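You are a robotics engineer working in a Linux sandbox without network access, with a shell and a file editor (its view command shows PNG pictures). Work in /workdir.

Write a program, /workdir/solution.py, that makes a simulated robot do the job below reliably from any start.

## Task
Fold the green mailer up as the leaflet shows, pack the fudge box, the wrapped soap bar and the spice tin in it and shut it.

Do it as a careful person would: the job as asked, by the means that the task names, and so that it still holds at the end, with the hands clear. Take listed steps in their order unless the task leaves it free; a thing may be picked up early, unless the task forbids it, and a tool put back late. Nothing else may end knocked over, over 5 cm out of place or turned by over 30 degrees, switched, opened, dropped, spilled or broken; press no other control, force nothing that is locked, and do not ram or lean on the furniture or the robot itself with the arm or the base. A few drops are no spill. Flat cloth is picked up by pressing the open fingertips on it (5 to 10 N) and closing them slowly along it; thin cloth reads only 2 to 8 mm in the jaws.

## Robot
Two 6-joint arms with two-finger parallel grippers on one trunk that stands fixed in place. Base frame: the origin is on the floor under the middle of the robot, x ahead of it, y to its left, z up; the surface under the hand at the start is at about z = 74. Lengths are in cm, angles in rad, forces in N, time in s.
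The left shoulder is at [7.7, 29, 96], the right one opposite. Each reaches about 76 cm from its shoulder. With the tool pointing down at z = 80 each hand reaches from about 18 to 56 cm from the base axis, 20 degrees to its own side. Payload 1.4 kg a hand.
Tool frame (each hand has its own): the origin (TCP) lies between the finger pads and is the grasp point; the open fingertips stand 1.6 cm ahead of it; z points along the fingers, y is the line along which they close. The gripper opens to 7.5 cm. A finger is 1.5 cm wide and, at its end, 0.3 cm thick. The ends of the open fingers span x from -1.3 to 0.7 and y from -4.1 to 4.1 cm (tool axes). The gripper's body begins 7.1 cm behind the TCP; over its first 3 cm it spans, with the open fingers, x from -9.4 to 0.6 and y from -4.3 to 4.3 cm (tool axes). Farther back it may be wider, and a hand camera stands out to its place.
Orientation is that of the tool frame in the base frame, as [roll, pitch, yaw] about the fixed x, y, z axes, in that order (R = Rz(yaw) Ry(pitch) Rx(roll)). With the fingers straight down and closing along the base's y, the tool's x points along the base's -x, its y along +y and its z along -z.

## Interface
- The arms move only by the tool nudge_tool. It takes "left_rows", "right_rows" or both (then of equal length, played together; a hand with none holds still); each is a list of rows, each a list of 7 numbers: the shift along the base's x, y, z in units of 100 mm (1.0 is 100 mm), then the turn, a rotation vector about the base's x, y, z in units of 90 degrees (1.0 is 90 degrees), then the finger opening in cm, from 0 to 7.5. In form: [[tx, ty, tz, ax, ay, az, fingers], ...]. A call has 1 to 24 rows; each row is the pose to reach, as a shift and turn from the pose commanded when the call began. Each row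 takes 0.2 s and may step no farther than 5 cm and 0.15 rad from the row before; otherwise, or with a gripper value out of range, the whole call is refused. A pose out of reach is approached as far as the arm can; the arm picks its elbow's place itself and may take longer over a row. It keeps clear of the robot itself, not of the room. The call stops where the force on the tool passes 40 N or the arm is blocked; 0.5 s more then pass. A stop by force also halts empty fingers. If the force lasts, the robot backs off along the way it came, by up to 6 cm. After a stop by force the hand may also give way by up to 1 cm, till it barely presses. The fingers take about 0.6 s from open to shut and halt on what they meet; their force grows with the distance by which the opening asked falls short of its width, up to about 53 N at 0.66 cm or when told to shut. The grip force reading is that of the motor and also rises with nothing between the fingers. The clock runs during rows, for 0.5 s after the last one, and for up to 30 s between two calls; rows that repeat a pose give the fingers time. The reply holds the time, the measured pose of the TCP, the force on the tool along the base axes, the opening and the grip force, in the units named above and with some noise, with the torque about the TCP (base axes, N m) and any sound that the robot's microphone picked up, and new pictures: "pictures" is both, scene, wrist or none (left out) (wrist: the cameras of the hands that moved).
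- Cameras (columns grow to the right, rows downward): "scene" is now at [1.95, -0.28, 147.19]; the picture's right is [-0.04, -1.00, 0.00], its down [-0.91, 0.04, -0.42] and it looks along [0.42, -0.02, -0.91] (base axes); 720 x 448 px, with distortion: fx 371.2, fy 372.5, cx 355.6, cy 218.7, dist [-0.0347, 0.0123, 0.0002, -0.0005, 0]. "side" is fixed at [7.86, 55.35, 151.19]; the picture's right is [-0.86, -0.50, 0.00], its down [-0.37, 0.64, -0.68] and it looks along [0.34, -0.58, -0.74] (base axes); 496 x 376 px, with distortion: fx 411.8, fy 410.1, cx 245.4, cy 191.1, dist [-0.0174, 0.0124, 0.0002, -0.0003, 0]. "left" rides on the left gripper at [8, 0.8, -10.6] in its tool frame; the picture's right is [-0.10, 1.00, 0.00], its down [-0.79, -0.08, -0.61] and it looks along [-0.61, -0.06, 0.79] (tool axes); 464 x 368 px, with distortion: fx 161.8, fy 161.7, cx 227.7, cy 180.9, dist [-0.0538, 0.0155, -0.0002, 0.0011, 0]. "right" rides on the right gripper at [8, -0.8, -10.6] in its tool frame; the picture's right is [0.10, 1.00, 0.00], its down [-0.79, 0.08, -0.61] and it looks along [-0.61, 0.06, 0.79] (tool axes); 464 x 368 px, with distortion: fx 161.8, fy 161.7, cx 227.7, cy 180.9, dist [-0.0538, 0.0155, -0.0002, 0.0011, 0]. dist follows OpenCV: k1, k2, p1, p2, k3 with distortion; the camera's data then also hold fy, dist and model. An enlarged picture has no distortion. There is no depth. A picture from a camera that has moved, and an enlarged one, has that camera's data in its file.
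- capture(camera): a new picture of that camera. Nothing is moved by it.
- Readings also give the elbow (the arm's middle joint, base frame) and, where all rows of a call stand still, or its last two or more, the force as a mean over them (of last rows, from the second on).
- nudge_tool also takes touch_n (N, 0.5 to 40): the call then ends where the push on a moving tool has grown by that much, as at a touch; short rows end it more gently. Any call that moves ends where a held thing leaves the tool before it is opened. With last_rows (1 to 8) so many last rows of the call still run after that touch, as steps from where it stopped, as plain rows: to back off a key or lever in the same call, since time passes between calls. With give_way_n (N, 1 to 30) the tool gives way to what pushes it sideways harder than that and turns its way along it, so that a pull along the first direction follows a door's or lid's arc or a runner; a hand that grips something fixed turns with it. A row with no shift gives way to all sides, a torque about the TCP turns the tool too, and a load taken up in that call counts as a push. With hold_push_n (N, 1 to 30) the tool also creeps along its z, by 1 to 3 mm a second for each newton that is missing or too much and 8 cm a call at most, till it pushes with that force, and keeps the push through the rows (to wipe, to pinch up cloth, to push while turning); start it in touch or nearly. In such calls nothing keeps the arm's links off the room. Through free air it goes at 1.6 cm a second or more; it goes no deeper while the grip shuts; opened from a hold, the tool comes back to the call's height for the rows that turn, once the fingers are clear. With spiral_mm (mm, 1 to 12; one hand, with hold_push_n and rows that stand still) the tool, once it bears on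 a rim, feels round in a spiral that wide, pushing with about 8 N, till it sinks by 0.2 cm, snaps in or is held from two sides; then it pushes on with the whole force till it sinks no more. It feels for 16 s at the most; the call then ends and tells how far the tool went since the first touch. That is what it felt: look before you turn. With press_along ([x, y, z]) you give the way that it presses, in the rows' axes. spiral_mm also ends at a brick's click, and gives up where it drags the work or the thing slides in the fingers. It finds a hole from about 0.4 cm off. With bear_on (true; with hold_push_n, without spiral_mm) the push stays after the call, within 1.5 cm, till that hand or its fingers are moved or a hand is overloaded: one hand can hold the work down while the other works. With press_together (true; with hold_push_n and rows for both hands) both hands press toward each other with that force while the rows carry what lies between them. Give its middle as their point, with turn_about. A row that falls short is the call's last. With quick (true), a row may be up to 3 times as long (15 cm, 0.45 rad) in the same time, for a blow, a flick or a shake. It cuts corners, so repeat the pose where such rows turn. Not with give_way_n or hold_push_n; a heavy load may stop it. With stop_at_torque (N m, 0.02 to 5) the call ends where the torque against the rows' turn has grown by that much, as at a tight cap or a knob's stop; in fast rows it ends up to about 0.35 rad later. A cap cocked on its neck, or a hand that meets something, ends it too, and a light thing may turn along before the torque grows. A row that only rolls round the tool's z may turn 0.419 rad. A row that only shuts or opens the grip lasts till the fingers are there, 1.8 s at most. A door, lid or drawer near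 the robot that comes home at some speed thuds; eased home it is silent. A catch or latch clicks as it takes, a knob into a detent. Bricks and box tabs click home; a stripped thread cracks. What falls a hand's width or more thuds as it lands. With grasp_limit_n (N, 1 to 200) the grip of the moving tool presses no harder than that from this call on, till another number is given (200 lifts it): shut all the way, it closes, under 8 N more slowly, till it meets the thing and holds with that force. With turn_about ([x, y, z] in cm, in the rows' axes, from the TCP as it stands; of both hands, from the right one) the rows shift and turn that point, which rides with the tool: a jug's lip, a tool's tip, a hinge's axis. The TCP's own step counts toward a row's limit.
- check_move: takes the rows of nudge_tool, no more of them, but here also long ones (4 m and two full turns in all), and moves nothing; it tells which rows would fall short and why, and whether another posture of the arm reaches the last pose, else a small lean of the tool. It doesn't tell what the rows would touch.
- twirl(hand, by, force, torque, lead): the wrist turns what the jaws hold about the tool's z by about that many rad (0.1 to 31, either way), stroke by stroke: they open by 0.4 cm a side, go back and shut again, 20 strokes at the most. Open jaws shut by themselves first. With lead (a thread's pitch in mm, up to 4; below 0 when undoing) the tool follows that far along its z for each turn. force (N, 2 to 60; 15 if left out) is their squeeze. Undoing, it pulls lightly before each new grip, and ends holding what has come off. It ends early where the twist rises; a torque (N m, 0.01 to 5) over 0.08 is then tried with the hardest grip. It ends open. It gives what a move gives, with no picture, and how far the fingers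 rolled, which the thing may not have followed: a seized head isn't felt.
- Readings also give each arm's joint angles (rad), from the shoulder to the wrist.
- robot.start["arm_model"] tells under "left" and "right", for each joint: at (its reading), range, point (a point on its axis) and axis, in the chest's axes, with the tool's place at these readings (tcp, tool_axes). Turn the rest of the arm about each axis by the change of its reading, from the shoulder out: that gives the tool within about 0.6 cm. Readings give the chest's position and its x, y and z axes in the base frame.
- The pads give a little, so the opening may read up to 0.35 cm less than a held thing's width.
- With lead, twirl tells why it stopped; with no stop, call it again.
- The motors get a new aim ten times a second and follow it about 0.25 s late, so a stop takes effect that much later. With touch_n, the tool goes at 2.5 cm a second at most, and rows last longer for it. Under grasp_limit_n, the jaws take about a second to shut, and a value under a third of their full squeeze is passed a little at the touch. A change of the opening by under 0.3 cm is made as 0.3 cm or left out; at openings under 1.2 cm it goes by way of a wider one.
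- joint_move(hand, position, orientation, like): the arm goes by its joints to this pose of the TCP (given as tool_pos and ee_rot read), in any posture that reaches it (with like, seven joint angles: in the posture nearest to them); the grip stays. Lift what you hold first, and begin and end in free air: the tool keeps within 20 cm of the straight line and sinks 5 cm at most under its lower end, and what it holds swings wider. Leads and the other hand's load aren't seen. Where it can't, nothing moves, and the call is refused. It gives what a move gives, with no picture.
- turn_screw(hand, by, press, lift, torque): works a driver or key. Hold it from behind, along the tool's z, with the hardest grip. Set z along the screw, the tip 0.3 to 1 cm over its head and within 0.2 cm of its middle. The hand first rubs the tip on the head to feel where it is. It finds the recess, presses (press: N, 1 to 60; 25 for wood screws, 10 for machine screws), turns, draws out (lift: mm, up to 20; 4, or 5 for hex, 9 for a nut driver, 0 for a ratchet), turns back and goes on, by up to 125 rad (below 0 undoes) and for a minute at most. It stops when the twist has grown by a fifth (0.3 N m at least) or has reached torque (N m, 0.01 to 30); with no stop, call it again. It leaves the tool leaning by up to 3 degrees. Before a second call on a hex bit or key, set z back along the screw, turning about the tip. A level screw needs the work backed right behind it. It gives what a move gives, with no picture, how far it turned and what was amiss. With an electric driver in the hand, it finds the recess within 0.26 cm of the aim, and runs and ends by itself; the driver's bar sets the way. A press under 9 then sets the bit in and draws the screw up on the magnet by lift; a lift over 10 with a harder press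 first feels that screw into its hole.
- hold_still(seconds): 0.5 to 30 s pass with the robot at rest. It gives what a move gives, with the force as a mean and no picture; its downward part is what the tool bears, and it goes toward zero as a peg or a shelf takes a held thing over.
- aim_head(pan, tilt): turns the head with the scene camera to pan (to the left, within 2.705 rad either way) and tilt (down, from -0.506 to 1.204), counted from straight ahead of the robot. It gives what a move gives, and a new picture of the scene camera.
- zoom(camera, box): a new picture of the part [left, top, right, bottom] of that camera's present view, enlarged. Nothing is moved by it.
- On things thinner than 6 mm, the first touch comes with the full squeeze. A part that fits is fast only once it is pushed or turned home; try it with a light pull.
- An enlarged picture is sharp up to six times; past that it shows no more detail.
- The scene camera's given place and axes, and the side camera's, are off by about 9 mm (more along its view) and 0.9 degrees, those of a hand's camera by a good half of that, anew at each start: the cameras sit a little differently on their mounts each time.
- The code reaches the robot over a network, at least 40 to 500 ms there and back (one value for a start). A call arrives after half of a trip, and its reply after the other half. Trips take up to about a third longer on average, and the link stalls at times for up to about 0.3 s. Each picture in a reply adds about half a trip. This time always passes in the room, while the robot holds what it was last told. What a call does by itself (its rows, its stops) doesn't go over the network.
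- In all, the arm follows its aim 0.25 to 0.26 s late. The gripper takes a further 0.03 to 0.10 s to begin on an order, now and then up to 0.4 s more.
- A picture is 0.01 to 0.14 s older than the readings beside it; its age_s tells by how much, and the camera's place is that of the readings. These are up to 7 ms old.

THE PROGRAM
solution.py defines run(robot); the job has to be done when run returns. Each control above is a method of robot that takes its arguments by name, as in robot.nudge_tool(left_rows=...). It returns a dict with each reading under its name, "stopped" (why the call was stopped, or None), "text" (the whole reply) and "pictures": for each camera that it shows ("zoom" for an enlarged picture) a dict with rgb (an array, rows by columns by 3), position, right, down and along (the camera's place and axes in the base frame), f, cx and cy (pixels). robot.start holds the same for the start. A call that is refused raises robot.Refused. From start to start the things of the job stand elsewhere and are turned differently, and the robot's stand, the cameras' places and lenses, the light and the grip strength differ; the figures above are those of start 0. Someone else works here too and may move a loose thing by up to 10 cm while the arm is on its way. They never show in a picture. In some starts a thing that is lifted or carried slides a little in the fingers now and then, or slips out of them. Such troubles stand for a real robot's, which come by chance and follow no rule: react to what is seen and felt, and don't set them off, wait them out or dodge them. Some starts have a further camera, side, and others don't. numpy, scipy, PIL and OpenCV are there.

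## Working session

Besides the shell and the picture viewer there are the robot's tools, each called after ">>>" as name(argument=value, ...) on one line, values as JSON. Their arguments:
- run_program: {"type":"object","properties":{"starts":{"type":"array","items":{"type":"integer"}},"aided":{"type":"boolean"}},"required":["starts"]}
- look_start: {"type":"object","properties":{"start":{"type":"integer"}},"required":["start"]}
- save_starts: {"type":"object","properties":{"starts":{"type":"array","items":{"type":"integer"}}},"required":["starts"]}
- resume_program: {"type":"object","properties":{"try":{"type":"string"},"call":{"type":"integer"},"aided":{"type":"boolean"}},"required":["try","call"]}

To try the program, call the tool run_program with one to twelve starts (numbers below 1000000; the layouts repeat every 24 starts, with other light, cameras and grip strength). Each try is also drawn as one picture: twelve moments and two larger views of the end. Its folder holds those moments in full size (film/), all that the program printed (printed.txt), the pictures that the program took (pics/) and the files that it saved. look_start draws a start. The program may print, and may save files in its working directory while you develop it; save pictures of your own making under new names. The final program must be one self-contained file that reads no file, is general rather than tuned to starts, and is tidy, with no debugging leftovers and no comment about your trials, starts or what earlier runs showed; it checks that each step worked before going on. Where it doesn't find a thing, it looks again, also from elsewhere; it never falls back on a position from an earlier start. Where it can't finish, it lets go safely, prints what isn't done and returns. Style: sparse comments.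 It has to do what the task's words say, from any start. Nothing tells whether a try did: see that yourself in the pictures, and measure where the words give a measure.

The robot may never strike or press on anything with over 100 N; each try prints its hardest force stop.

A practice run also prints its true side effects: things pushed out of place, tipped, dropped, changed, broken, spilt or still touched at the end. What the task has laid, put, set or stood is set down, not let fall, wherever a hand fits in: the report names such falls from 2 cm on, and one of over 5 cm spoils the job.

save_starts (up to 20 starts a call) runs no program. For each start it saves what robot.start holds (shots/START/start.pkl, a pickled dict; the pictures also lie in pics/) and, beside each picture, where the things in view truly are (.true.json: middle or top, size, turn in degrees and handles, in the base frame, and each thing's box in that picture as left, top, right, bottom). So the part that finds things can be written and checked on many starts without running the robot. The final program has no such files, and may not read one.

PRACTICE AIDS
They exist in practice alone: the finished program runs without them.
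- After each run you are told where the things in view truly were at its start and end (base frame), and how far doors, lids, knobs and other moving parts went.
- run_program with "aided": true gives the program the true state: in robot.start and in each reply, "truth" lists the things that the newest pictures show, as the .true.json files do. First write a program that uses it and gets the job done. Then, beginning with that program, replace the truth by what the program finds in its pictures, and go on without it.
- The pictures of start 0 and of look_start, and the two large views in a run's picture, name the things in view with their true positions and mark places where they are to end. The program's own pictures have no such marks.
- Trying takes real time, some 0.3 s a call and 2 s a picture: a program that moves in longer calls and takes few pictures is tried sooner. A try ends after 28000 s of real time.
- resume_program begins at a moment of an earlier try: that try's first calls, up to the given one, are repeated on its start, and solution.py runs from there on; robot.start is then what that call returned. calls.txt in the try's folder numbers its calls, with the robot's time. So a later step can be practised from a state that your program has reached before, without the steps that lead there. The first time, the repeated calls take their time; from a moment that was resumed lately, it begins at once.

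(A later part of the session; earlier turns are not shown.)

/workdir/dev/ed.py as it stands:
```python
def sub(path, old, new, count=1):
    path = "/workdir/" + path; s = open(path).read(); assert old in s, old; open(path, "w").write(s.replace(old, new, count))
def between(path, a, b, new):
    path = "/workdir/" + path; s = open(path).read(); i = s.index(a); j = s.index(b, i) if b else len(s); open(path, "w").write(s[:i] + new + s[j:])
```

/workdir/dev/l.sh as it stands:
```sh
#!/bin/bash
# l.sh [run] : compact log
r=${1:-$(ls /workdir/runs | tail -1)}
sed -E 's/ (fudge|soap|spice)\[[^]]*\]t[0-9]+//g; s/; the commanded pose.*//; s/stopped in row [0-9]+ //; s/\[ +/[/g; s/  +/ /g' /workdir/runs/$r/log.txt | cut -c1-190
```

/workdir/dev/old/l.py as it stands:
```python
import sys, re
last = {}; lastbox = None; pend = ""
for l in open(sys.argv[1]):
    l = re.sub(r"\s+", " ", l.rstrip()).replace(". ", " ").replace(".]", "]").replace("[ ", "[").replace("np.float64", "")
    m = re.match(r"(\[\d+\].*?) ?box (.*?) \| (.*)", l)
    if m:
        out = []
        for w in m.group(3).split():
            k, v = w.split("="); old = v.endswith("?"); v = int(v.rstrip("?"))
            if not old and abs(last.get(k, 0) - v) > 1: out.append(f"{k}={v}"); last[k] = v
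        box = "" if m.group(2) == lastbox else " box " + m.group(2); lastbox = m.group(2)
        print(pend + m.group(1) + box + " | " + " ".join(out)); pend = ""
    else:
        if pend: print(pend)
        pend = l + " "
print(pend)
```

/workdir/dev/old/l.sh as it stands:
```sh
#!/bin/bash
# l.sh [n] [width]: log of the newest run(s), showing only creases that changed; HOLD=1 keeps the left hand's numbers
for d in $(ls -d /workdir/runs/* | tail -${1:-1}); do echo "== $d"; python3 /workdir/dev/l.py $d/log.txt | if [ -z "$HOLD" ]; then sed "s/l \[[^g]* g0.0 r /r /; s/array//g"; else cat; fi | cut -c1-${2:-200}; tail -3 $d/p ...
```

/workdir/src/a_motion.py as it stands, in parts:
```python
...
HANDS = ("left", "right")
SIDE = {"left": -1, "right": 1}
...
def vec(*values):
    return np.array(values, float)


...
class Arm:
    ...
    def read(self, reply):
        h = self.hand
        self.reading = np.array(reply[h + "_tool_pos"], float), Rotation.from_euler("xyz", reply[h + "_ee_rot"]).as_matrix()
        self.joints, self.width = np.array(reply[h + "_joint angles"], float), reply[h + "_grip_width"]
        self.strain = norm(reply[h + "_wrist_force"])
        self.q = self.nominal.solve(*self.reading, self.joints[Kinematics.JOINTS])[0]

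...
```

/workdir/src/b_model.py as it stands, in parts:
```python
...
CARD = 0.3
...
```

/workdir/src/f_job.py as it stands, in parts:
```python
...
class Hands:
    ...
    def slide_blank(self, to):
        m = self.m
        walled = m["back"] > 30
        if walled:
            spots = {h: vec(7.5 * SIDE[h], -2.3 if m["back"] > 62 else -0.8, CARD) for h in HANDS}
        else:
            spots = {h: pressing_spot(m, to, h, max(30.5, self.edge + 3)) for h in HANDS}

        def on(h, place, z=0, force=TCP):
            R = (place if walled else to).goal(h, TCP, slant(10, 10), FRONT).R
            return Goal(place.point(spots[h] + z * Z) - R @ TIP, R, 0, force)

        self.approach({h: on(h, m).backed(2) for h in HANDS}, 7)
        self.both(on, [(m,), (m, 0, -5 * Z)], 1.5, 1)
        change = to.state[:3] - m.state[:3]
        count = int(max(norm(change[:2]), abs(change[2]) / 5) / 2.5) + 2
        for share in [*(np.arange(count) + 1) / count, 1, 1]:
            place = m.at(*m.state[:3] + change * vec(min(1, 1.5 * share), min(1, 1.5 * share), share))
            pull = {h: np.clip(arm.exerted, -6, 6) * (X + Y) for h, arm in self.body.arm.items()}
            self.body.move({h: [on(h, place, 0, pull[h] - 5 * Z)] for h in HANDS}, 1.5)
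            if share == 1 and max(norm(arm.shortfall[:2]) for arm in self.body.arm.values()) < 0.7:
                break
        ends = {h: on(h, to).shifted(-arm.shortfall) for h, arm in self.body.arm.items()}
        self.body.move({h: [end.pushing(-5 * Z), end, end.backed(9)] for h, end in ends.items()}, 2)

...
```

```bash
cd /workdir; cp -r src keep/src_v2; for d in runs/127_start*; do echo "$(basename $d): $(dev/l.sh $(basename $d) | tac | awk '/== 21/{exit} {print}' | tac | grep -o 'r\[[^]]*\]\|SIDE.*' | grep -v '^r\[.*\]x' | tr '\n' ' ' | cut -c1-330)"; done; dev/l.sh 127_start494 | awk '/== 11 /{c++} c>=1' | awk '/== 12 /{exit} {print}' | cut -c1-200
```

```text
127_start459: r[1.8 -2.7 14.4] r[-2.7 14.4] r[1.6 -3. 8.3] r[-3. 8.3] r[1.7 -3.4 5.9] r[-3.4 5.9] r[1.5 -3.1 7.4] r[-3.1 7.4] r[1.7 3.2 6.1] r[3.2 6.1] r[1.7 3.3 7.2] r[3.3 7.2] r[1.3 3.8 20.2] r[3.8 20.2] r[16.3 -0.2 18.6] r[-0.2 18.6] SIDE lid 92/91 flap 79/88 
127_start481: r[2.2 -2.7 14.1] r[-2.7 14.1] r[1.7 -2.8 8.3] r[-2.8 8.3] r[1.7 -3.3 6. ] r[-3.3 6. ] r[1.6 -3.2 7.6] r[-3.2 7.6] r[1.6 3.2 6.3] r[3.2 6.3] r[1.5 3.4 7.5] r[3.4 7.5] r[1.5 3.5 19.4] r[3.5 19.4] r[16.2 0.1 18.8] r[0.1 18.8] SIDE lid 92/91 flap 79/88 
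127_start482: r[1.9 -2.9 14.3] r[-2.9 14.3] r[1.4 -2.8 8.5] r[-2.8 8.5] r[1.6 -3.4 6. ] r[-3.4 6. ] r[1.6 -3.3 7.3] r[-3.3 7.3] r[1.5 3.2 6.2] r[3.2 6.2] r[1.4 3.5 7.8] r[3.5 7.8] r[1.6 3.3 19.1] r[3.3 19.1] r[16.1 0. 18.8] r[0. 18.8] SIDE lid 92/91 flap 79/88 
127_start483: r[2.4 -3.1 14. ] r[-3.1 14. ] r[1.4 -2.9 8.3] r[-2.9 8.3] r[1.7 -3.3 5.9] r[-3.3 5.9] r[1.6 -3.1 7.5] r[-3.1 7.5] r[1.5 3.4 6.1] r[3.4 6.1] r[1.7 3.1 6.8] r[3.1 6.8] r[1.1 4. 20.5] r[4. 20.5] r[16.2 -0.1 18.6] r[-0.1 18.6] SIDE lid 92/91 flap 79/88 
127_start484: r[1.7 -3. 14.2] r[-3. 14.2] r[1.1 -3. 8.5] r[-3. 8.5] r[1.5 -3.5 5.8] r[-3.5 5.8] r[1.4 -3.2 7.5] r[-3.2 7.5] r[1.7 3.1 6. ] r[3.1 6. ] r[1.5 3.4 7.5] r[3.4 7.5] r[-1.4 7.2 20.1] r[7.2 20.1] r[16.2 -0.3 18.8] r[-0.3 18.8] SIDE lid 92/91 flap 79/88 
127_start486: r[2.1 -2.7 14.3] r[-2.7 14.3] r[1.5 -2.9 8.3] r[-2.9 8.3] r[1.7 -3.3 6. ] r[-3.3 6. ] r[1.7 -3.2 7.5] r[-3.2 7.5] r[1.5 3.3 6.2] r[3.3 6.2] r[1.6 3.3 7.3] r[3.3 7.3] r[1.3 3.7 19.2] r[3.7 19.2] r[16.2 -0. 18.8] r[-0. 18.8] SIDE lid 92/91 flap 79/88 
127_start491: r[2.2 -2.9 14.3] r[-2.9 14.3] r[1.5 -2.8 8.4] r[-2.8 8.4] r[1.6 -3.4 5.8] r[-3.4 5.8] r[1.6 -3.3 7.4] r[-3.3 7.4] r[1.7 3.2 6.1] r[3.2 6.1] r[1.5 3.5 7.5] r[3.5 7.5] r[1. 4.1 20.6] r[4.1 20.6] r[16.1 -0.2 18.6] r[-0.2 18.6] SIDE lid 92/91 flap 79/88 
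127_start494: r[2.1 -2.6 14.5] r[-2.6 14.5] r[1.5 -2.8 8.4] r[-2.8 8.4] r[1.7 -3.4 6.1] r[-3.4 6.1] r[1.7 -3.3 7.6] r[-3.3 7.6] r[1.5 3.2 6.3] r[3.2 6.3] r[1.4 3.4 7.6] r[3.4 7.6] r[1.3 3.7 19.9] r[3.7 19.9] r[16.2 -0. 18.6] r[-0. 18.6] SIDE lid 92/91 flap 79/88 
127_start497: r[2.1 -2.9 14.1] r[-2.9 14.1] r[1.6 -3. 8.3] r[-3. 8.3] r[1.8 -3.4 6. ] r[-3.4 6. ] r[1.5 -3.1 7.4] r[-3.1 7.4] r[1.6 3.3 6.3] r[3.3 6.3] r[1.6 3.3 7.5] r[3.3 7.5] r[1.4 3.6 19.2] r[3.6 19.2] r[16.2 0.1 18.8] r[0.1 18.8] SIDE lid 92/91 flap 79/88 
127_start499: r[2.2 -2.7 14.3] r[-2.7 14.3] r[1.7 -2.7 8.5] r[-2.7 8.5] r[1.9 -3.4 5.9] r[-3.4 5.9] r[1.8 -3.4 7.4] r[-3.4 7.4] r[1.5 3.2 6.1] r[3.2 6.1] r[1.5 3.4 7.5] r[3.4 7.5] r[1.1 4. 20.3] r[4. 20.3] r[16.2 -0.3 18.5] r[-0.3 18.5] SIDE lid 92/91 flap 79/88 
127_start502: r[2.1 -3. 14.3] r[-3. 14.3] r[1.6 -2.9 8.4] r[-2.9 8.4] r[1.8 -3.6 5.9] r[-3.6 5.9] r[1.6 -3.3 7.3] r[-3.3 7.3] r[1.6 3.1 6.1] r[3.1 6.1] r[1.5 3.3 7.4] r[3.3 7.4] r[1.6 3.3 18.6] r[3.3 18.6] r[16.2 0. 18.9] r[0. 18.9] SIDE lid 92/91 flap 79/88 
127_start503: r[2.2 -2.8 14.2] r[-2.8 14.2] r[1.6 -3. 8.4] r[-3. 8.4] r[1.8 -3.4 6. ] r[-3.4 6. ] r[1.6 -3.1 7.4] r[-3.1 7.4] r[1.6 3.3 6.3] r[3.3 6.3] r[1.5 3.4 7.5] r[3.4 7.5] r[1.1 3.9 20. ] r[3.9 20. ] r[16.3 -0.1 18.7] r[-0.1 18.7] SIDE lid 92/91 flap 79/88 
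== 11 roll_side ('right',) call 268 t 532
 [269] l[6.5 -4.8 8.5] d[-0. -0. 0.4] g0.0 | 
 [270] l[6.7 -0.9 1.7] d[-0.2 0.2 0.3] g0.0 | 
 [271] l[6.4 -0. 0.5] d[0.1 0.3 -0.2] g0.0 | back=65
 [272] l[6.7 -0.3 0.1] d[-0.2 0.6 0.2] g0.0 F28 | 
LOOK[273] (40.2,-0.4,2) s0.87 front=62 back=66 LO=39 LT=17 LI=16 LFE=94 LBE=86 LW=16 RO=37 RT=16 RI=16 RFE=93 RBE=86 ERR front:62/70
 [274] r[21.5 1.4 8.1] d[-0.1 0.7 0.4] g4.5 | 
 [275] r[19.4 1.3 5.5] d[-0.2 0.2 0.4] g4.5 | 
 [276] r[7.9 3.1 6. ] d[0.6 0. -0.5] g4.5 | RO=100 RT=15 RI=73 RFE=121 RBE=115
 [277] l[6.4 -4.8 8.8] d[0.1 -0.1 0. ] g0.0 | RI=81 RFE=111 RBE=107
 [278] l[10.3 -6.9 8.9] d[-0.4 -0.7 0.3] g4.1 | front=67
 [279] l[10.2 -4.1 4.2] d[-0.3 0.3 0.3] g4.1 | 
 [280] l[10. -2.8 3. ] d[-0.1 0.2 -0. ] g4.1 | LO=40
 [281] l[9.5 -2.5 3. ] d[0.2 -0.2 -0.1] g0.2 | RO=97 RFE=107
 [282] l[9.7 -1.5 1.2] d[-0. 0.1 -0.1] g0.3 | front=92 RO=91 RI=91 RFE=96 RBE=91
 [283] l[9.5 -1.2 1.2] d[0.2 -0.2 0. ] g3.0 | box(40.2,0.1,1) front=89 LO=31 RO=88 RI=94 RFE=92 RBE=88
 [284] l[9.6 -4. 8.7] d[0.1 -0.1 0.1] g3.0 | 
 [285] l[10.1 1.3 10.3] d[-0.2 -0.3 -0.3] g4.0 | 
 [286] l[9.7 3.4 4.6] d[0.2 -0.2 -0.2] g4.0 | 
 [287] l[9.9 3.8 2.5] d[0. 0.2 0. ] g4.0 | 
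 [288] l[9.6 3.8 2.6] d[0.1 0.2 -0. ] g0.2 | LBE=90 RT=11
 [289] l[9.9 2.5 1. ] d[-0.2 0.4 0.4] g0.3 | back=92 lid=-4 RW=-3
LOOK[290] (40.3,-0.1,1) s0.84 front=88 back=89 LO=32 LT=16 LI=16 LFE=94 LBE=86 LW=16 RO=88 RT=15 RI=91 RFE=93 RBE=86
 [291] r[7.8 2.6 3.8] d[0.3 0.5 0.4] g4.5 | RO=90 RI=116
 [292] r[8.3 2. 2. ] d[-0.1 1.1 1.1] g3.8 | RI=136
 >>[293] (right hand): the held thing left the tool
 >>[294] (left hand): the arm was blocked
 [294] r[8.8 2.3 2. ] d[0. 0. 0.] g2.5 | RT=35 RI=128
PRINT roll_side was stopped: (left hand): the arm was blocked
 [295] l[9.4 2.7 1.2] d[0.1 -0.1 -0.1] g2.3 | back=88 LO=27 LBE=85
 [296] l[9.9 -3.1 6.8] d[-0.4 0.5 0.4] g2.3 | LO=32 RT=31
 [297] l[9.7 2. 9.9] d[-0.1 0.5 0.3] g2.3 | LW=13
 [298] r[8.6 2.4 2.2] d[0.1 -0.1 -0. ] g4.5 | box(40.3,-0.8,1) lid=-1 RO=87 RT=24 RI=117 RFE=89
 [299] r[9.4 -3.6 7.2] d[-0.6 0.1 0.4] g4.6 | box(35.2,-2.5,-3) back=85 lid=-6 RT=21
 >>[300] (right hand): the held thing left the tool
 [301] | box(34.6,-7.7,5) back=83 lid=-1 RO=51 RT=16 RI=74 RBE=85
LOOK[304] (27.0,-7.8,-3) s0.30 base=24 front=66 back=59 LO=40 LT=16 LI=16 LFE=92 LBE=88 LW=16 RO=49 RT=35 RI=61 RFE=93 RBE=83 RW=-34 ERR pose[-7.6 -0.1 -8.3] base:24/0 front:66/88 back:59/83
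LOOK[306] (34.7,-7.8,5) s0.94 front=87 back=82 LO=38 LT=16 LI=15 LFE=95 LBE=89 LW=15 RO=47 RT=35 RI=60 RFE=90 RBE=86
== 11 roll_side ('right',) call 306 t 611
 [307] l[9.1 -4.4 9. ] d[-0. 0.5 0. ] g0.0 r[9.2 -4.3 8.9] d[-0.2 0.5 0.1] g0.0 | LO=40 RO=48 RI=80
 [308] l[7.5 -3.1 2.5] d[0.4 0.5 -0.3] g0.0 r[7.2 -4. 5.9] d[0.6 1.4 -3.7] g0.0 F37 | back=87 LFE=85 RO=59 RI=103 RFE=139 RBE=138
 >>[309] (right hand): the force on the tool passed its limit at 48 N (the readings are from after the stop)
 [309] l[7. -2.7 1.7] d[-0. 0. 0.] g0.0 r[6.6 -3.7 6.3] d[0. 0. 0.] g0.0 | RFE=118 RBE=125
PRINT roll_side was stopped: (right hand): the force on the tool passed its limit at 48 N (the readings are from after the stop)
 [310] r[6. -3.7 6.7] d[0.6 -0.1 -0.3] g2.0 | RFE=106 RBE=116
 [311] r[8.8 -5.2 13.9] d[-0.2 0.5 0.2] g2.0 | RI=74 RFE=92
 [312] l[7.5 -3.2 2.3] d[-0.4 0.4 -0.5] g2.0 | box(34.1,-6.6,2) back=84
 [313] l[9.2 -4.4 10.3] d[-0.6 0.3 -0.8] g2.0 | 
 [314] | RO=50 RBE=85
LOOK[317] (34.3,-6.6,3) s0.94 front=87 back=83 LO=36 LT=16 LI=15 LFE=85 LBE=87 LW=14 RO=46 RT=35 RI=61 RFE=91 RBE=85
== 11 roll_side ('right',) call 317 t 637
 [318] l[9.5 -4.2 8.6] d[-0.5 0.3 0.4] g0.0 r[9.2 -3.9 8.9] d[-0.1 0.1 0.1] g0.0 | RO=47
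 [319] l[7.6 -2.3 2.5] d[0.2 -0.3 -0.2] g0.0 r[7.7 -2.7 2.1] d[0.1 0.1 0.1] g0.0 | LO=35 LFE=81 RO=35 RFE=81
 [320] l[6.6 -1.4 0.8] d[0.9 -0.9 -0.5] g0.0 r[6.9 -1.8 0.4] d[0.6 -0.5 -0.1] g0.0 | back=80 LO=31 RO=29 RI=88
 [321] l[7.9 -1.1 0.4] d[1.5 0.2 -0.1] g0.0 r[6.6 -1.8 0.3] d[-1. 0.8 -0. ] g0.0 | back=74 LO=13 LFE=65 LBE=68 RO=33
 [322] l[10.6 -0. 0.4] d[0.8 0.5 -0.1] g0.0 r[4.8 -1. 0.4] d[-1.2 1.2 -0.1] g0.0 | box(34.9,-5.2,3) front=82 back=71 LO=18 LFE=60 LBE=56 RO=36
 [323] l[13.9 1.5 0.4] d[-0.6 0.5 -0.1] g0.0 r[1.8 1.3 0.4] d[-0.1 0.2 -0.1] g0.0 | box(36.4,-2.2,4) LO=22
 [324] l[14.7 1.9 0.4] d[-0.7 0.5 -0.1] g0.0 r[0.7 2.2 0.5] d[0.3 -0.3 -0.2] g0.0 | box(36.9,-1.4,5) front=80
 [325] l[14.9 2.1 0.4] d[-0.9 0.4 -0.1] g0.0 r[-0.1 3.3 0.6] d[1.1 -1.4 -0.3] g0.0 | RO=38
 [326] l[14.8 2.1 0.4] d[-0.8 0.4 -0.1] g0.0 r[0. 3.1 0.5] d[1. -1.3 -0.2] g0.0 | LO=24
 [327] l[14.6 2.3 0.4] d[-0.6 0.2 -0.1] g0.0 r[0.3 3. 0.4] d[0.7 -1.1 -0.1] g0.0 | LFE=64 LBE=58
 [328] l[15.9 0.9 9.2] d[0.3 -0.1 -0. ] g0.0 r[1.6 1.4 9. ] d[0.2 -0.1 0.1] g0.0 | LO=27 LFE=72 LBE=67 RI=74
LOOK[330] (36.8,-1.2,5) s0.93 front=78 back=68 LO=25 LT=15 LI=15 LFE=74 LBE=68 LW=14 RO=37 RT=34 RI=60 RFE=83 RBE=85
 [331] l[6.1 -4.1 9.3] d[0.5 -0.8 -0.4] g0.0 | box(36.7,-1.2,4) back=68
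 [332] l[6.5 -1. 1.8] d[-0. 0.3 0.2] g0.0 | 
 [333] l[6.6 -0.2 0.5] d[-0.1 0.5 -0.2] g0.0 | 
 [334] l[6.8 -0.3 0.3] d[-0.3 0.6 -0. ] g0.0 F27 | 
LOOK[335] (36.8,-1.2,5) s0.93 front=77 back=68 LO=25 LT=15 LI=14 LFE=74 LBE=68 LW=14 RO=37 RT=34 RI=60 RFE=83 RBE=86
 [336] r[21.4 1.4 8.1] d[-0. 0.7 0.5] g4.5 | 
 [337] r[19.4 1.3 5.5] d[-0.2 0.2 0.3] g4.5 | 
 [338] r[7.8 1.7 5.2] d[0.6 1.4 0.4] g4.5 | back=71 RO=93 RT=12 RI=95 RFE=104 RBE=117
 >>[339] (right hand): the held thing left the tool
 [340] l[6.4 -4.1 8.8] d[0.1 -0.8 0.1] g0.0 | box(37.3,-1.3,6) RT=15 RI=92 RFE=96 RBE=113
 [341] l[9.7 -4. 8.9] d[0.2 -1.6 0.2] g4.0 | 
 [342] l[10.2 -3.4 3.6] d[-0.3 0.6 0.3] g4.0 | RFE=93
 [343] l[9.9 -2. 2. ] d[0. 0.1 0.1] g4.0 | RBE=111
 [344] l[9.3 -1.6 2.1] d[0.4 -0.3 -0. ] g0.3 | LFE=91 RO=89 RBE=108
 [345] l[9.5 -1.2 1. ] d[0.2 -0.2 0.1] g0.3 | front=92
 [346] l[9.3 -1.1 1. ] d[0.4 -0.3 0.2] g3.0 | box(37.5,-0.8,6) front=89 LO=20 RBE=102
 [347] l[9.6 -3.8 8.8] d[0.1 -0.3 -0.1] g3.0 | LO=27
 [348] l[10.2 0.8 10. ] d[-0.3 -0.2 -0.2] g4.0 | 
 [349] l[10.2 2.5 4.2] d[-0.3 0.5 0.2] g4.0 | RO=87
 [350] l[9.9 3.7 2.4] d[0. 0.1 0. ] g4.0 | LBE=71
 [351] l[9.5 4. 2.6] d[0.2 -0.1 -0.1] g0.2 | box(37.6,-1.1,5) LBE=89 RT=19 RBE=87
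 [352] l[9.9 3.1 1.6] d[-0.2 -0.2 -0.2] g0.3 | back=85 RO=83
LOOK[353] (37.6,-1.0,5) s0.91 front=89 back=86 LO=26 LT=15 LI=14 LFE=74 LBE=68 LW=15 RO=82 RT=16 RI=99 RFE=83 RBE=86 ERR LFE:74/92 LBE:68/90 RFE:83/92
 [354] r[7.9 1.6 2.8] d[0.2 1.5 1.4] g4.5 | RO=86 RT=24 RI=115 RFE=90
 [355] r[8.4 1.6 1.8] d[-0.2 1.5 1.3] g3.8 | RI=124
 [356] r[8.9 2. 1.9] d[-0.1 1.1 0.5] g2.5 | RO=90 RT=33 RI=130 RBE=90
 >>[357] (right hand): the held thing left the tool
 [358] r[9.3 2.4 2. ] d[0.2 0.7 0.4] g1.3 | box(37.8,-1.0,7) RT=50 RI=124
 [359] l[9.9 2.5 1.4] d[-0.2 0.4 0.1] g3.0 | LO=21 LBE=85
 [360] l[10.2 -2.4 7.4] d[-0.5 0.4 0.4] g3.0 | LO=27
 [363] r[9.4 3.3 3. ] d[0. 0.2 -0.2] g1.4 | box(38.5,-1.2,6)
LOOK[364] (38.5,-1.1,6) s0.88 right front=88 back=91 lid=-10 LO=26 LT=15 LI=14 LFE=92 LBE=86 LW=13 ERR back:91/85 lid:-10/-1 RFE:83/90
 [365] r[8.9 3.9 3.3] d[0.8 -0.5 -0.5] g1.5 | box(39.4,-0.6,8) RT=56
 [366] r[9.3 3.7 3. ] d[0.4 -0.3 -0.2] g1.5 | RT=59 RI=121
 [367] r[9. 4.3 3.5] d[0.7 -0.8 -0.7] g1.2 | box(39.7,-0.4,8)
 [368] r[9. 4.1 3.2] d[0.8 -0.7 -0.9] g1.2 | base=-3
 [369] r[9. 4. 3.] d[0.7 -0.5 -0.8] g1.2 | 
 [370] r[8.9 4. 2.6] d[0.7 -0.6 -0.4] g1.4 | box(39.5,-0.1,9) base=0 RT=69 RI=111
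 [371] r[8.9 4. 2.5] d[0.7 -0.5 -0.4] g1.4 | 
 [372] r[9. 3.9 2.5] d[0.6 -0.4 -0.3] g2.2 | RT=72 RI=101
 [373] r[8.9 3.9 3.2] d[0.5 -0.4 -0.3] g2.2 | box(38.9,-1.1,9) RT=61
 [374] r[9. 3.8 3.1] d[0.4 -0.4 -0.3] g1.4 | RI=113
LOOK[375] (38.9,-0.8,9) s0.89 right front=88 back=91 lid=-11 flap=4 LO=28 LT=15 LI=15 LFE=92 LBE=86 LW=13 ERR back:91/84 lid:-11/-1
 [376] r[9.1 4. 3.4] d[0.6 -0.5 -0.6] g1.5 | box(39.7,-0.4,11) RI=119
 [377] r[9.2 3.9 3.3] d[0.6 -0.4 -0.5] g1.5 | 
 [378] r[9.4 3.9 3.3] d[0.3 -0.5 -0.4] g1.6 | 
 [379] r[9.5 3.8 2.9] d[0.2 -0.3 -0.6] g1.7 | 
 [380] r[9.6 3.7 2.8] d[0.2 -0.2 -0.5] g1.7 | RT=65 RI=115
 [381] r[9.6 3.4 2.5] d[0.1 0. -0.2] g1.6 F24 | RT=70 RI=110
 >>[382] (right hand): the held thing left the tool
 [383] r[9.6 3.1 2. ] d[0. 0.3 0.2] g1.4 F26 | 
 >>[384] heard: click, click
 [384] r[10.1 3.3 2.2] d[-0.5 0.2 0. ] g2.3 | box(39.4,-0.5,12) RT=87 RI=94
 [385] r[9.1 3.2 2.8] d[0.3 0.2 0.1] g2.1 | box(38.7,-1.1,14)
 [386] r[8.9 3.1 2.8] d[0.3 0.2 0. ] g2.1 | back=88
 [387] r[8.8 3. 2.8] d[0.3 0.2 0. ] g3.0 | 
LOOK[388] (38.7,-1.2,14) s0.90 right front=88 back=91 lid=-5 LO=28 LT=15 LI=15 LFE=90 LBE=80 LW=13 ERR back:91/88
 [389] r[9.6 3.2 2.6] d[-0.1 0.2 0.3] g3.0 | 
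 [390] r[9.6 3.3 2.7] d[-0. 0.1 0.2] g3.0 | 
 [391] r[9.5 3.3 2.7] d[0.1 0.2 0.2] g3.0 | 
 [392] r[9.8 2.9 1.7] d[-0.2 0.6 0.5] g3.0 F34 | RT=94 RI=86
 [393] r[9.8 2.9 1.8] d[-0.2 0.5 0.4] g3.0 F31 | 
 [394] r[9.8 2.9 1.7] d[-0.2 0.5 0.4] g3.0 F30 | 
 [395] r[9.8 2.9 1.7] d[-0.2 0.6 0.5] g3.0 F34 | 
 [396] r[9.7 2.9 2. ] d[-0.2 0.6 0.2] g3.0 F27 | 
 [397] r[10.2 2.8 1.6] d[-0.5 0.6 0.6] g3.0 F35 | 
 [398] r[9.4 3. 2.5] d[0. 0.5 0.3] g3.0 | box(38.6,-1.6,14)
 [399] r[9.2 2.7 2.5] d[0.1 0.2 -0. ] g3.0 | 
 [400] r[9.2 2.7 2.5] d[0.1 0.2 -0. ] g3.0 | 
 [401] r[9.9 -4. 7.6] d[-0.3 0.3 0.3] g3.0 | 
 [402] | LO=30
LOOK[405] (38.6,-1.7,14) s0.88 right front=88 back=88 LO=28 LT=15 LI=14 LFE=90 LBE=86 LW=14
```

```bash
cd /workdir; grep -h "PRINT .*was stopped" runs/12[3-7]_start*/log.txt | sed 's/stopped in row [0-9]* //; s/(the readings.*//; s/; the commanded.*//; s/at [0-9]* N//' | sort | uniq -c | sort -rn; sed -n '/    def play/,/^class\|^# ---/p' src/a_motion.py; grep -n "\[29[2-4]\]" runs/127_start494/log.txt | cut -c1-260; sed -n '292,295p' runs/127_start494/calls.txt | cut -c1-900
```

```text
     11 PRINT pack was stopped: (right hand): the held thing left the tool
      7 PRINT pack was stopped: the good isn't in the fingers
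      3 PRINT raise_inner_walls was stopped: a finger came down on something
      3 PRINT pack was stopped: (left hand): the held thing left the tool
      3 PRINT close_lid was stopped: the flap doesn't go in
      2 PRINT roll_side was stopped: (right hand): the force on the tool passed its limit  
      2 PRINT raise_inner_walls was stopped: (right hand): the force on the tool passed its limit  
      2 PRINT pack was stopped: out of reach
      1 PRINT roll_side was stopped: (left hand): the force on the tool passed its limit  
      1 PRINT roll_side was stopped: (left hand): the arm was blocked (hand on something outside)
      1 PRINT roll_side was stopped: (left hand): the arm was blocked
      1 PRINT raise_inner_walls was stopped: (left hand): the arm was blocked (hand on the other arm)
      1 PRINT fold_front was stopped: (left hand): the force on the tool passed its limit  
      1 PRINT fold_back was stopped: (left hand): the force on the tool passed its limit  
    def play(self, rows, carrying=False, **options):
        """Plays rows of commanded poses. Unless the hand is carrying, card that leaves the fingers is no loss."""
        movers, missed = set(rows), 0
        while any(rows.values()):
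            rows, args = self.shortened(rows), dict(options)
            for h, seq in rows.items():
                p0, R0 = self.arm[h].sent
                args[h + "_rows"] = [[*map(float, (p - p0) / 10), *map(float, rotvec(R @ R0.T) / (np.pi / 2)), float(grip)]
                                     for p, R, grip in seq[:24]]
            reply = self.robot.nudge_tool(**args)
            if "click" in reply["text"] and len(movers) == 1:
                self.clicked |= movers
            lost = not carrying and re.search(r"stopped in row (\d+).*left the tool", reply["text"])
            short = re.findall(r"(\w+) hand out of reach.*?row (\d+).*?short by ([\d.]+) cm and ([\d.]+) rad", reply["text"])
            played = int(lost[1]) - 1 if lost else int(short[0][1]) if short else 24
            for h, arm in self.arm.items():
                arm.read(reply)
                if lost:
                    rows.setdefault(h, [arm.sent + (arm.grip,)] * max(map(len, rows.values())))
                    arm.sent, arm.adrift = arm.reading, True
                elif h in rows:
                    arm.sent = rows[h][:played][-1][:2]
            for h, _, distance, angle in short:
                missed, self.arm[h].adrift = missed + float(distance) + 4 * float(angle) + 0.05, True
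            if not lost and (reply["stopped"] or missed > 1.3):
                for h in HANDS if reply["stopped"] else rows:
                    self.arm[h].rebase()
                self.caught = re.findall(r"(\w+) hand", str(reply["stopped"]))
                raise Stopped(reply["stopped"] or "out of reach")
            rows = {h: seq[played:] for h, seq in rows.items()}

    def shortened(self, rows):
        """The same rows, with more put in wherever a step would be too long."""
        out, last = {h: [] for h in rows}, {h: self.arm[h].sent for h in rows}
        for step in zip(*rows.values()):
            step = dict(zip(rows, step))
            turn = {h: rotvec(step[h][1] @ last[h][1].T) for h in rows}
            n = 1 + int(max(max(norm(step[h][0] - last[h][0]) / 4.8, norm(turn[h]) / 0.145) for h in rows))
            for h, (p, R, grip) in step.items():
                p0, R0 = last[h]
                out[h] += [(p0 + (p - p0) * s, turned(turn[h] * s) @ R0, grip) for s in np.arange(1, n + 1) / n]
                last[h] = (p, R)
        return out


232: [292] r[8.3 2.  2. ] d[-0.1  1.1  1.1] g3.8 | RI=136
233:  >>[293] stopped in row 2 (right hand): the held thing left the tool; the commanded pose is now the measured one
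234:  >>[294] stopped in row 3 (left hand): the arm was blocked; the commanded pose is now the measured one
235: [294] r[8.8 2.3 2. ] d[0. 0. 0.] g2.5 | RT=35 RI=128
292 583.1 s nudge_tool
293 584.8 s nudge_tool
294 586.5 s nudge_tool
295 587.8 s nudge_tool
```

```bash
cd /workdir; dev/l.sh 127_start491 | grep -B12 -A10 "PRINT roll_side" | cut -c1-200; dev/l.sh 127_start481 | awk '/== 1 /{c++} c>=1' | awk '/== 2 /{exit} {print}' | cut -c1-170 | tail -50; grep -n "def rolling_side" -A10 src/e_poses.py;  grep -n "def astride_side" -A6 src/e_poses.py; grep -n "def on_ridge" -A8 src/e_poses.py
```

```text
 [371] l[9.7 3.3 2.8] d[0. 0.1 0. ] g1.5 | 
 [372] l[9.7 3.4 2.5] d[-0. 0.1 -0.3] g1.6 | LT=77 LI=104
 >>[373] heard: click, click
 [373] l[9.7 3.3 2.3] d[-0. 0.1 -0.1] g1.6 | LT=80 LI=100
 >>[374] (left hand): the held thing left the tool
 [375] l[9.6 3.3 2. ] d[0. 0.2 0.2] g1.5 F28 | box(41.4,-2.3,-2) LT=88 LI=92
 [376] l[9.7 3.1 1.8] d[-0.1 0.4 0.3] g1.5 F25 | 
 [377] l[9.3 3.1 1.8] d[0.3 0.3 0.3] g2.2 | 
 [378] l[9. 3.7 2.7] d[0.4 -0.2 0.1] g2.2 | 
 [379] l[9.1 3.7 2.6] d[-0. -0. 0.1] g2.2 r[9. 2.6 2. ] d[-0. -0.3 -0.3] g0.9 | 
 >>[380] (right hand): the force on the tool passed its limit at 40 N (the readings are from after the stop)
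 [380] l[8.9 3.8 2.8] d[-0. 0. 0.] g3.0 r[8.8 2.7 1.8] d[0. 0. 0.] g2.5 | 
PRINT roll_side was stopped: (right hand): the force on the tool passed its limit at 40 N (the readings are from after the stop)
 [381] r[8.8 2.7 1.8] d[-0. -0. -0.] g4.5 | 
 [382] r[8.9 -3.9 6.4] d[-0.3 0.4 0.4] g4.5 | box(41.4,-2.0,-3)
 [383] r[9. 2.3 10.3] d[-0.3 0.4 0.4] g4.5 | 
 [384] l[8.9 3.8 2.8] d[-0. -0. -0.] g5.0 | 
 [385] l[9.5 -3.1 6.9] d[-0.3 0.2 0.3] g5.0 | 
 [386] l[8.9 3.6 11.7] d[-0. 0.2 0.1] g5.0 | 
LOOK[390] (41.4,-2.0,-3) s0.72 left right front=89 back=89
 filling 0
 filling 0
== 14 pack ('block', 5.4) call 390 t 766
 [57] l[4.3 4.1 0.4] d[0.4 -0.7 -0.1] g0.0 r[19.3 13.3 0.3] d[-0.5 0.4 -0. ] g0.0 | box(30.7,4.7,-5)
 [58] l[4.3 3.8 0.4] d[0.4 -0.5 -0.1] g0.0 r[19.2 13.3 0.3] d[-0.5 0.4 -0. ] g0.0 | 
 [59] l[5.6 2.4 9.2] d[-0. -0.3 -0.1] g0.0 r[20.8 12.2 9.2] d[0.2 -0.1 -0.2] g0.0 | 
LOOK[61] (30.8,4.7,-6) s0.98
GOODS 3 block[26.8 -30.2] s0.73 e0.2,-0 block[39. -24.1] s0.70 e0.2,0 tin[33.3 37. ] s0.65 e0.1,0
 [65] l[14.9 1.4 9. ] d[0. 0.4 0.1] g0.0 r[14.3 0.7 8.7] d[-0.2 0.4 0.3] g0.0 | 
 [66] l[14. 2.5 2. ] d[-0.2 0.7 0.2] g0.0 r[13.3 1.5 1.9] d[-0.4 0.7 0.4] g0.0 | 
 [67] l[13.9 2.7 0.3] d[-0.4 0.8 0. ] g0.0 r[12.8 2. 0.3] d[-0.3 0.5 -0. ] g0.0 | 
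 [68] l[13.7 2.7 0.3] d[-1.4 0.6 0. ] g0.0 r[12.9 2.2 0.3] d[0.8 0.9 -0. ] g0.0 | 
 [69] l[10.4 4.4 0.5] d[0.7 -1.3 -0.2] g0.0 r[14.5 3.6 0.4] d[0.4 0.2 -0.1] g0.0 | box(31.4,3.3,-4)
 [70] l[10.1 4.1 0.5] d[1.1 -1.5 -0.2] g0.0 r[14.8 3.9 0.3] d[0.1 0.3 -0. ] g0.0 | 
 [71] l[10.5 3.4 0.4] d[0.7 -0.8 -0.1] g0.0 r[14.8 4. 0.3] d[-0. 0.2 -0. ] g0.0 | box(31.4,3.1,-2)
 [72] l[10.9 2.9 0.4] d[0.3 -0.2 -0.1] g0.0 r[14.9 4.1 0.3] d[-0. 0.2 -0. ] g0.0 | 
 [73] l[12.2 1.5 9.2] d[0. -0.3 -0.1] g0.0 r[16.1 2.6 9.3] d[0.4 0. -0.3] g0.0 | 
LOOK[75] (31.4,3.1,-3) s0.98
GOODS 3 block[26.8 -30.2] s0.72 e0.2,-0 block[39. -24.1] s0.71 e0.2,0 tin[33.4 37. ] s0.66 e0.2,0
 [79] l[20.5 -1.1 4.9] d[0. 0.5 0.1] g7.5 r[20.8 -1.1 4.7] d[-0.3 0.5 0.3] g7.5 | 
 [80] l[20.4 -0.7 1.1] d[0.1 0.1 -0.1] g7.5 r[20.6 -0.7 1.1] d[-0. 0.1 -0.2] g7.5 | 
 [81] l[19.1 -0.5 1.1] d[-0.2 -0. -0. ] g7.5 r[18.2 -0.2 1.3] d[0.7 -0.3 -0.1] g7.5 | box(31.5,3.7,-2)
 [82] l[13.2 -0.8 6.2] d[-0. 0.2 0.3] g7.5 r[12.3 -0.7 6.1] d[-0.1 0.1 0.4] g7.5 | box(31.8,-1.9,-1) LI=20 RI=17
 [83] l[19.6 -0.3 9.2] d[-0.1 0.3 0.1] g7.5 r[19.5 0.2 9.1] d[-0. -0.2 0.2] g7.5 | 
LOOK[85] (31.7,-1.9,-2) s0.99 LT=20 RT=20
== 1 raise_inner_walls () call 85 t 146
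 [86] l[13.5 1. 8.9] d[-0. 0.4 0.1] g0.0 r[15.1 1. 8.9] d[-0.1 0.5 0.2] g0.0 | 
 [87] l[12.6 2.1 2.1] d[-0.3 0.5 0.2] g0.0 r[14.1 2. 2. ] d[-0.3 0.7 0.3] g0.0 | 
 [88] l[12.3 2.5 0.3] d[-0.3 0.5 -0. ] g0.0 r[13.8 2.4 0.3] d[-0.3 0.6 -0. ] g0.0 | 
 [89] l[12.9 2.7 0.4] d[1.1 -0.2 -0.1] g0.0 r[13.3 2.5 0.3] d[-1.7 0.2 -0. ] g0.0 | 
 [90] l[15.4 2.4 0.4] d[0.5 -0.5 -0.1] g0.0 r[9.1 3. 0.4] d[0.5 -0.5 -0.1] g0.0 | box(31.9,0.5,-0)
 [91] l[15.6 2.2 0.4] d[0.4 -0.5 -0.1] g0.0 r[8.7 3. 0.4] d[0.9 -0.5 -0.1] g0.0 | 
 [92] l[15.7 2.1 0.4] d[0.3 -0.3 -0.1] g0.0 r[8.8 3.1 0.4] d[0.7 -0.5 -0.1] g0.0 | 
 [93] l[15.7 2. 0.3] d[0.2 -0.3 -0. ] g0.0 r[9. 3.1 0.4] d[0.6 -0.5 -0.1] g0.0 | 
 [94] l[17. 0.8 9.2] d[0.2 -0.3 -0.2] g0.0 r[10.4 1.9 9.2] d[0.2 -0.3 -0.1] g0.0 | 
LOOK[96] (31.9,0.6,-1) s0.98 LT=20 RT=20
GOODS 3 block[26.8 -30.2] s0.72 e0.2,-0 tin[33.4 37. ] s0.68 e0.2,0 block[39.3 -24.4] s0.64 e0.3,0
 [100] l[14.1 1. 8.8] d[-0.1 0.5 0.3] g0.0 r[14.7 -2.1 8.8] d[-0.2 0.6 0.2] g0.0 | 
 [101] l[13. 2. 2.] d[-0.2 0.6 0.2] g0.0 r[13.5 -1. 2. ] d[-0.2 0.7 0.2] g0.0 | 
 [102] l[12.8 2.3 0.3] d[-0.3 0.7 -0. ] g0.0 r[13.4 -0.8 0.3] d[-0.4 0.8 0. ] g0.0 | 
 [103] l[13. 2.4 0.4] d[0.5 -0.2 -0.1] g0.0 r[13.3 -0.7 0.3] d[-1.3 0.2 -0. ] g0.0 | 
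 [104] l[13.3 2.4 0.4] d[0.6 -0.5 -0.1] g0.0 r[12.6 -0.6 0.4] d[-1. -0.1 -0.1] g0.0 | 
 [105] l[13.5 2.4 0.4] d[0.5 -0.4 -0.1] g0.0 r[9.4 0.8 0.7] d[2.2 -1.5 -0.4] g0.0 | box(32.0,1.0,-0)
 [106] l[13.5 2.3 0.4] d[0.4 -0.4 -0.1] g0.0 r[10.1 0.1 0.4] d[1.5 -0.8 -0.1] g0.0 | 
 [107] l[14.7 0.6 9.3] d[0.3 0.1 -0.2] g0.0 r[11.6 -1.5 9.2] d[0.1 0.1 -0.1] g0.0 | 
LOOK[109] (31.9,1.0,-1) s0.97 LT=19 RT=19
GOODS 3 block[26.8 -30.2] s0.74 e0.2,-0 tin[33.4 37. ] s0.71 e0.2,0 block[39.3 -24.4] s0.65 e0.2,0
 [113] l[20.2 -0.9 6.3] d[-0.1 0.3 0.2] g7.5 r[20.4 -1.1 5.8] d[-0.1 0.5 0.2] g7.5 | 
 [114] l[20. -0.7 2.4] d[0.1 0.1 0.1] g7.5 r[20.2 -0.7 1.8] d[0.1 0.1 0.2] g7.5 | 
 [115] l[18.3 -0.3 2.5] d[0.2 -0.3 -0. ] g7.5 r[18.4 0.1 2. ] d[0.3 -0.6 0. ] g7.5 | 
 [116] l[13.4 -0.6 5.5] d[-0.5 0.1 0.1] g7.5 r[13.5 -0.7 5.6] d[-0.5 0.1 0.1] g7.5 | LT=10 LI=76 RO=3 RT=10 RI=76
 [117] l[19.6 -0.1 9.1] d[-0.2 0.1 0.1] g7.5 r[19.6 0. 9.1] d[-0.1 -0. 0.2] g7.5 | box(30.7,1.1,-1) LT=2 LI=39 RO=-0 RT=2 RI=39
LOOK[119] (30.7,1.2,-2) s0.98 LT=20 LI=21 RT=20 RI=19
118:def rolling_side(m, h, u, z, out, grip, push=0, press=0):
119-    """The outer finger stands the outer wall up while the inner one rolls the inner wall over."""
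120-    return m.goal(h, vec(u, ramp(out, [28, 55], [3.1, 1.5]), z), *tilted(out, ramp(out, [0, 28, 55], [49, 42, 30])), grip,
121-                  vec(-push, 0, -press), finger(grip, -1))
122-
123-
124-def astride_side(m, h, back, grip, press=0):
125-    return m.goal(h, vec(9.55, 3.1, 2), *tilted(0, 49), grip).backed(back).pushing(-press * Z)
126-
127-
128-def astride_front(m, h, grip):
124:def astride_side(m, h, back, grip, press=0):
125-    return m.goal(h, vec(9.55, 3.1, 2), *tilted(0, 49), grip).backed(back).pushing(-press * Z)
126-
127-
128-def astride_front(m, h, grip):
129-    return m.goal(h, vec(3.2, -5.65, 3.8), slant(18, 4), OUTWARD, grip)
130-
132:def on_ridge(m, h, z, press, inward=0):
133-    return m.goal(h, vec(9.4 - inward / 20, -4.1, z), *tilted(-inward, 56), 1.5, -press * Z, PALM)
134-
135-
136-def round_lid(m, h, fold, u, ahead, grip, r=6.8, pull=0):
137-    """From the side, with the front fingertip that far ahead of the lid."""
138-    up, inner = panel_axes(Z, FRONT, fold)
139-    return m.goal(h, LID_HINGE + OUTWARD * u + up * r + inner * ahead, panel_axes(-up, -OUTWARD, 58)[0], up, grip,
140-                  (inner - up) * pull, finger(grip, -1))
```

```bash
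cd /workdir; python3 - <<'E'
exec(open('dev/ed.py').read())
sub('src/f_job.py', '''            spots = {h: vec(7.5 * SIDE[h], -2.3 if m["back"] > 62 else -0.8, CARD) for h in HANDS}''',
'''            spots = {h: vec((5.5 if m[h + " inner"] > 45 else 7.5) * SIDE[h], -2.3 if m["back"] > 62 else -0.8, CARD) for h in HANDS}''')
E
sed -n 1,181p src/a_motion.py; python3 -m pyflakes <(cat src/*.py) 2>&1 | head; cat src/*.py | awk '{ if (length($0) > 140) print NR": "length($0) }' | head -20
```

```text
"""Folds the green mailer, packs the fudge, the soap and the tin in it, and shuts it."""
import copy
import re
from contextlib import suppress

import cv2
import numpy as np
from scipy import ndimage
from scipy.optimize import least_squares
from scipy.spatial.transform import Rotation

HANDS = ("left", "right")
SIDE = {"left": -1, "right": 1}
OTHER = {"left": "right", "right": "left"}
TABLE = 74.0
rad, ramp, norm = np.radians, np.interp, np.linalg.norm


class Stopped(Exception):
    """A move was cut short."""


class Stuck(Exception):
    """A step could not be done."""


def vec(*values):
    return np.array(values, float)


def unit(v):
    return np.asarray(v, float) / norm(v)


def turned(vector):
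    return cv2.Rodrigues(np.asarray(vector, float))[0]


def rotvec(R):
    return Rotation.from_matrix(R).as_rotvec()


def rot(axis, degrees):
    return turned(unit(axis) * rad(degrees))


def cos_sin(degrees):
    return np.cos(rad(degrees)), np.sin(rad(degrees))


def frame(z, x):
    z = unit(z)
    x = unit(x - z * (x @ z))
    return np.stack([x, np.cross(z, x), z], 1)


def twist(point, axis):
    S = np.zeros((4, 4))
    S[:3, :3] = np.cross(np.eye(3), axis)
    S[:3, 3] = np.cross(point, axis)
    return S


def swings(twists, angles):
    a = np.asarray(angles)[..., None, None]
    return np.eye(4) + np.sin(a) * twists + (1 - np.cos(a)) * (twists @ twists)


def carried(T, points):
    return (T[..., :3, :3] @ points[..., None])[..., 0] + T[..., :3, 3]


X, Y, Z = np.eye(3)
TCP, TIP, PALM, CAMERA = vec(0, 0, 0), vec(0, 0, 1.6), vec(0.6, 0, -7.1), vec(8, 0, -11.7)
HAND_CORNERS = vec((-9.4, -5, -9), (-9.4, 5, -9), (11, -4.4, -11.7), (11, 4.4, -11.7))


# ---------------------------------------------------------------- the arms

class Kinematics:
    JOINTS = [0, 1, 3, 4, 5, 6]

    def __init__(self, model, chest):
        self.at = np.array(model["at"])[self.JOINTS]
        self.low, self.high = np.array(model["range"])[self.JOINTS].T
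        self.point = np.array(model["point"])[self.JOINTS] + chest
        self.axis = np.array([unit(model["axis"][i]) for i in self.JOINTS])
        self.tcp = np.array(model["tcp"]) + chest
        self.R = Rotation.from_matrix(np.array(model["tool_axes"]).T).as_matrix()
        self.twists = np.array([twist(p, a) for p, a in zip(self.point, self.axis)])

    def corrected(self, offsets, shift, tilt):
        new, B, foot = copy.copy(self), turned([*tilt, 0]), self.point[0]
        new.at, new.axis, new.R = self.at - offsets, self.axis @ B.T, B @ self.R
        new.point, new.tcp = ((p - foot) @ B.T + foot + shift for p in (self.point, self.tcp))
        new.twists = np.array([twist(p, a) for p, a in zip(new.point, new.axis)])
        return new

    def links(self, q):
        T = swings(self.twists, q - self.at)
        for i in range(1, 6):
            T[..., i, :, :] = T[..., i - 1, :, :] @ T[..., i, :, :]
        return T

    def pose(self, q):
        T = self.links(q)[..., 5, :, :]
        return carried(T, self.tcp), T[..., :3, :3] @ self.R

    def jacobian(self, q, at=TCP):
        T = self.links(q)
        axes = (T[:, :3, :3] @ self.axis[..., None])[..., 0]
        return np.cross(axes, carried(T[5], self.tcp + self.R @ at) - carried(T, self.point)), axes

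    def solve(self, p, R, q):
        """Joint angles for a pose, and by how much they miss it. Out of reach, the place counts more than the lean."""
        low, high = np.maximum(self.low + 0.04, [-9, -9, 0.35, -9, -9, -9]), self.high - 0.04
        for weight in [20] * 25 + [4] * 15:
            pq, Rq = self.pose(q)
            turn = rotvec(R @ Rq.T)
            miss = norm(np.r_[p - pq, 20 * turn])
            if miss < 3e-3:
                break
            levers, axes = self.jacobian(q)
            J = np.r_[levers.T, weight * axes.T]
            for _ in range(2):
                step = J.T @ np.linalg.solve(J @ J.T + 0.5 * np.eye(6), np.r_[p - pq, weight * turn])
                J = J * np.where(step > 0, q < high, q > low)
            q = np.clip(q + step * min(1, 0.4 / (np.abs(step).max() + 1e-9)), low, high)
        return q, miss

    def reach(self, goal):
        """The joint angles for a goal, sought from a middling posture, and by how much they miss it."""
        ahead = goal.p - 20 * goal.R[:, 2] - self.point[0]
        home = self.point[3] - self.point[0]
        pan = np.arctan2(np.cross(home, ahead) @ self.axis[0], home[:2] @ ahead[:2])
        seeds = [vec(self.at[0] + pan, 0.5, 1.7, 1.0, 1.57, roll) for roll in (0, -1.4, 1.4)]
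        return min((self.solve(goal.p, goal.R, q) for q in seeds), key=lambda found: round(found[1], 2))

    def spheres(self, q, grip, load=()):
        """Balls that fill the hand, the points of a load in it, and the forearm."""
        balls = [(*point, 0.4) for point in load]
        for z, back, thick in ((1.3, 0.9, 0.35), (0.2, 1.7, 0.5), (-1.2, 2.9, 0.75), (-2.6, 4.2, 1.1), (-4, 5.6, 1.6), (-5.6, 7.8, 2.3)):
            balls += [(x, side * (grip + thick) / 2, z, max(thick / 2, 0.4))
                      for x in np.linspace(0.4 - back, 0.2, int(back / 1.7) + 2) for side in (-1, 1)]
        wide = max(5, grip / 2 + 2.7) - 1.5
        balls += [(x, y, -8.6, 1.7) for x in np.linspace(-8.1, -0.7, 5) for y in np.linspace(-wide, wide, 4)]
        balls += [(-4.4, 0, z, 3.2) for z in (-12, -14.5, -17)] + [(x, 0, -12.8, 0.9) for x in (0, 2, 4, 6)] + [(8.7, 0, -11.7, 2.5)]
        balls, T = np.array(balls), self.links(q)
        hand = (balls[:, :3] @ self.R.T + self.tcp) @ T[..., 5, :3, :3].swapaxes(-1, -2) + T[..., 5, None, :3, 3]
        mix = np.zeros((9, 6))
        mix[:6, 2], mix[:6, 3] = np.linspace(1, 0, 6), np.linspace(0, 1, 6)
        mix[6:, 3], mix[6:, 4], mix[6:, 5] = (0.5, 0, 0), (0.5, 1, 0), (0, 0, 1)
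        motor = carried(T[..., 4:5, :, :], self.point[4] + 3.2 * self.axis[4] * np.sign(self.axis[4] @ (self.point[4] - self.point[5])))
        return np.concatenate([hand, mix @ carried(T, self.point), motor], -2), np.r_[balls[:, 3], [4.2] * 9, 3.6]


class Goal:
    """A pose of the TCP, a finger opening, and the force that the hand is to exert there."""

    def __init__(self, p, R, grip=None, force=(0, 0, 0), q=None):
        self.p, self.R, self.grip, self.force, self.q = np.asarray(p, float), R, grip, np.array(force, float), q

    def shifted(self, by):
        return Goal(self.p + by, self.R, self.grip)

    def raised(self, by):
        return self.shifted(Z * by)

    def backed(self, by):
        return self.shifted(-self.R[:, 2] * by)

    def slack(self):
        return self.shifted(0)

    def pushing(self, force):
        return Goal(self.p, self.R, self.grip, self.force + force)

    def opened(self, grip):
        return Goal(self.p, self.R, grip, self.force)


python3.13: No module named pyflakes
1974: 149
2010: 147
```

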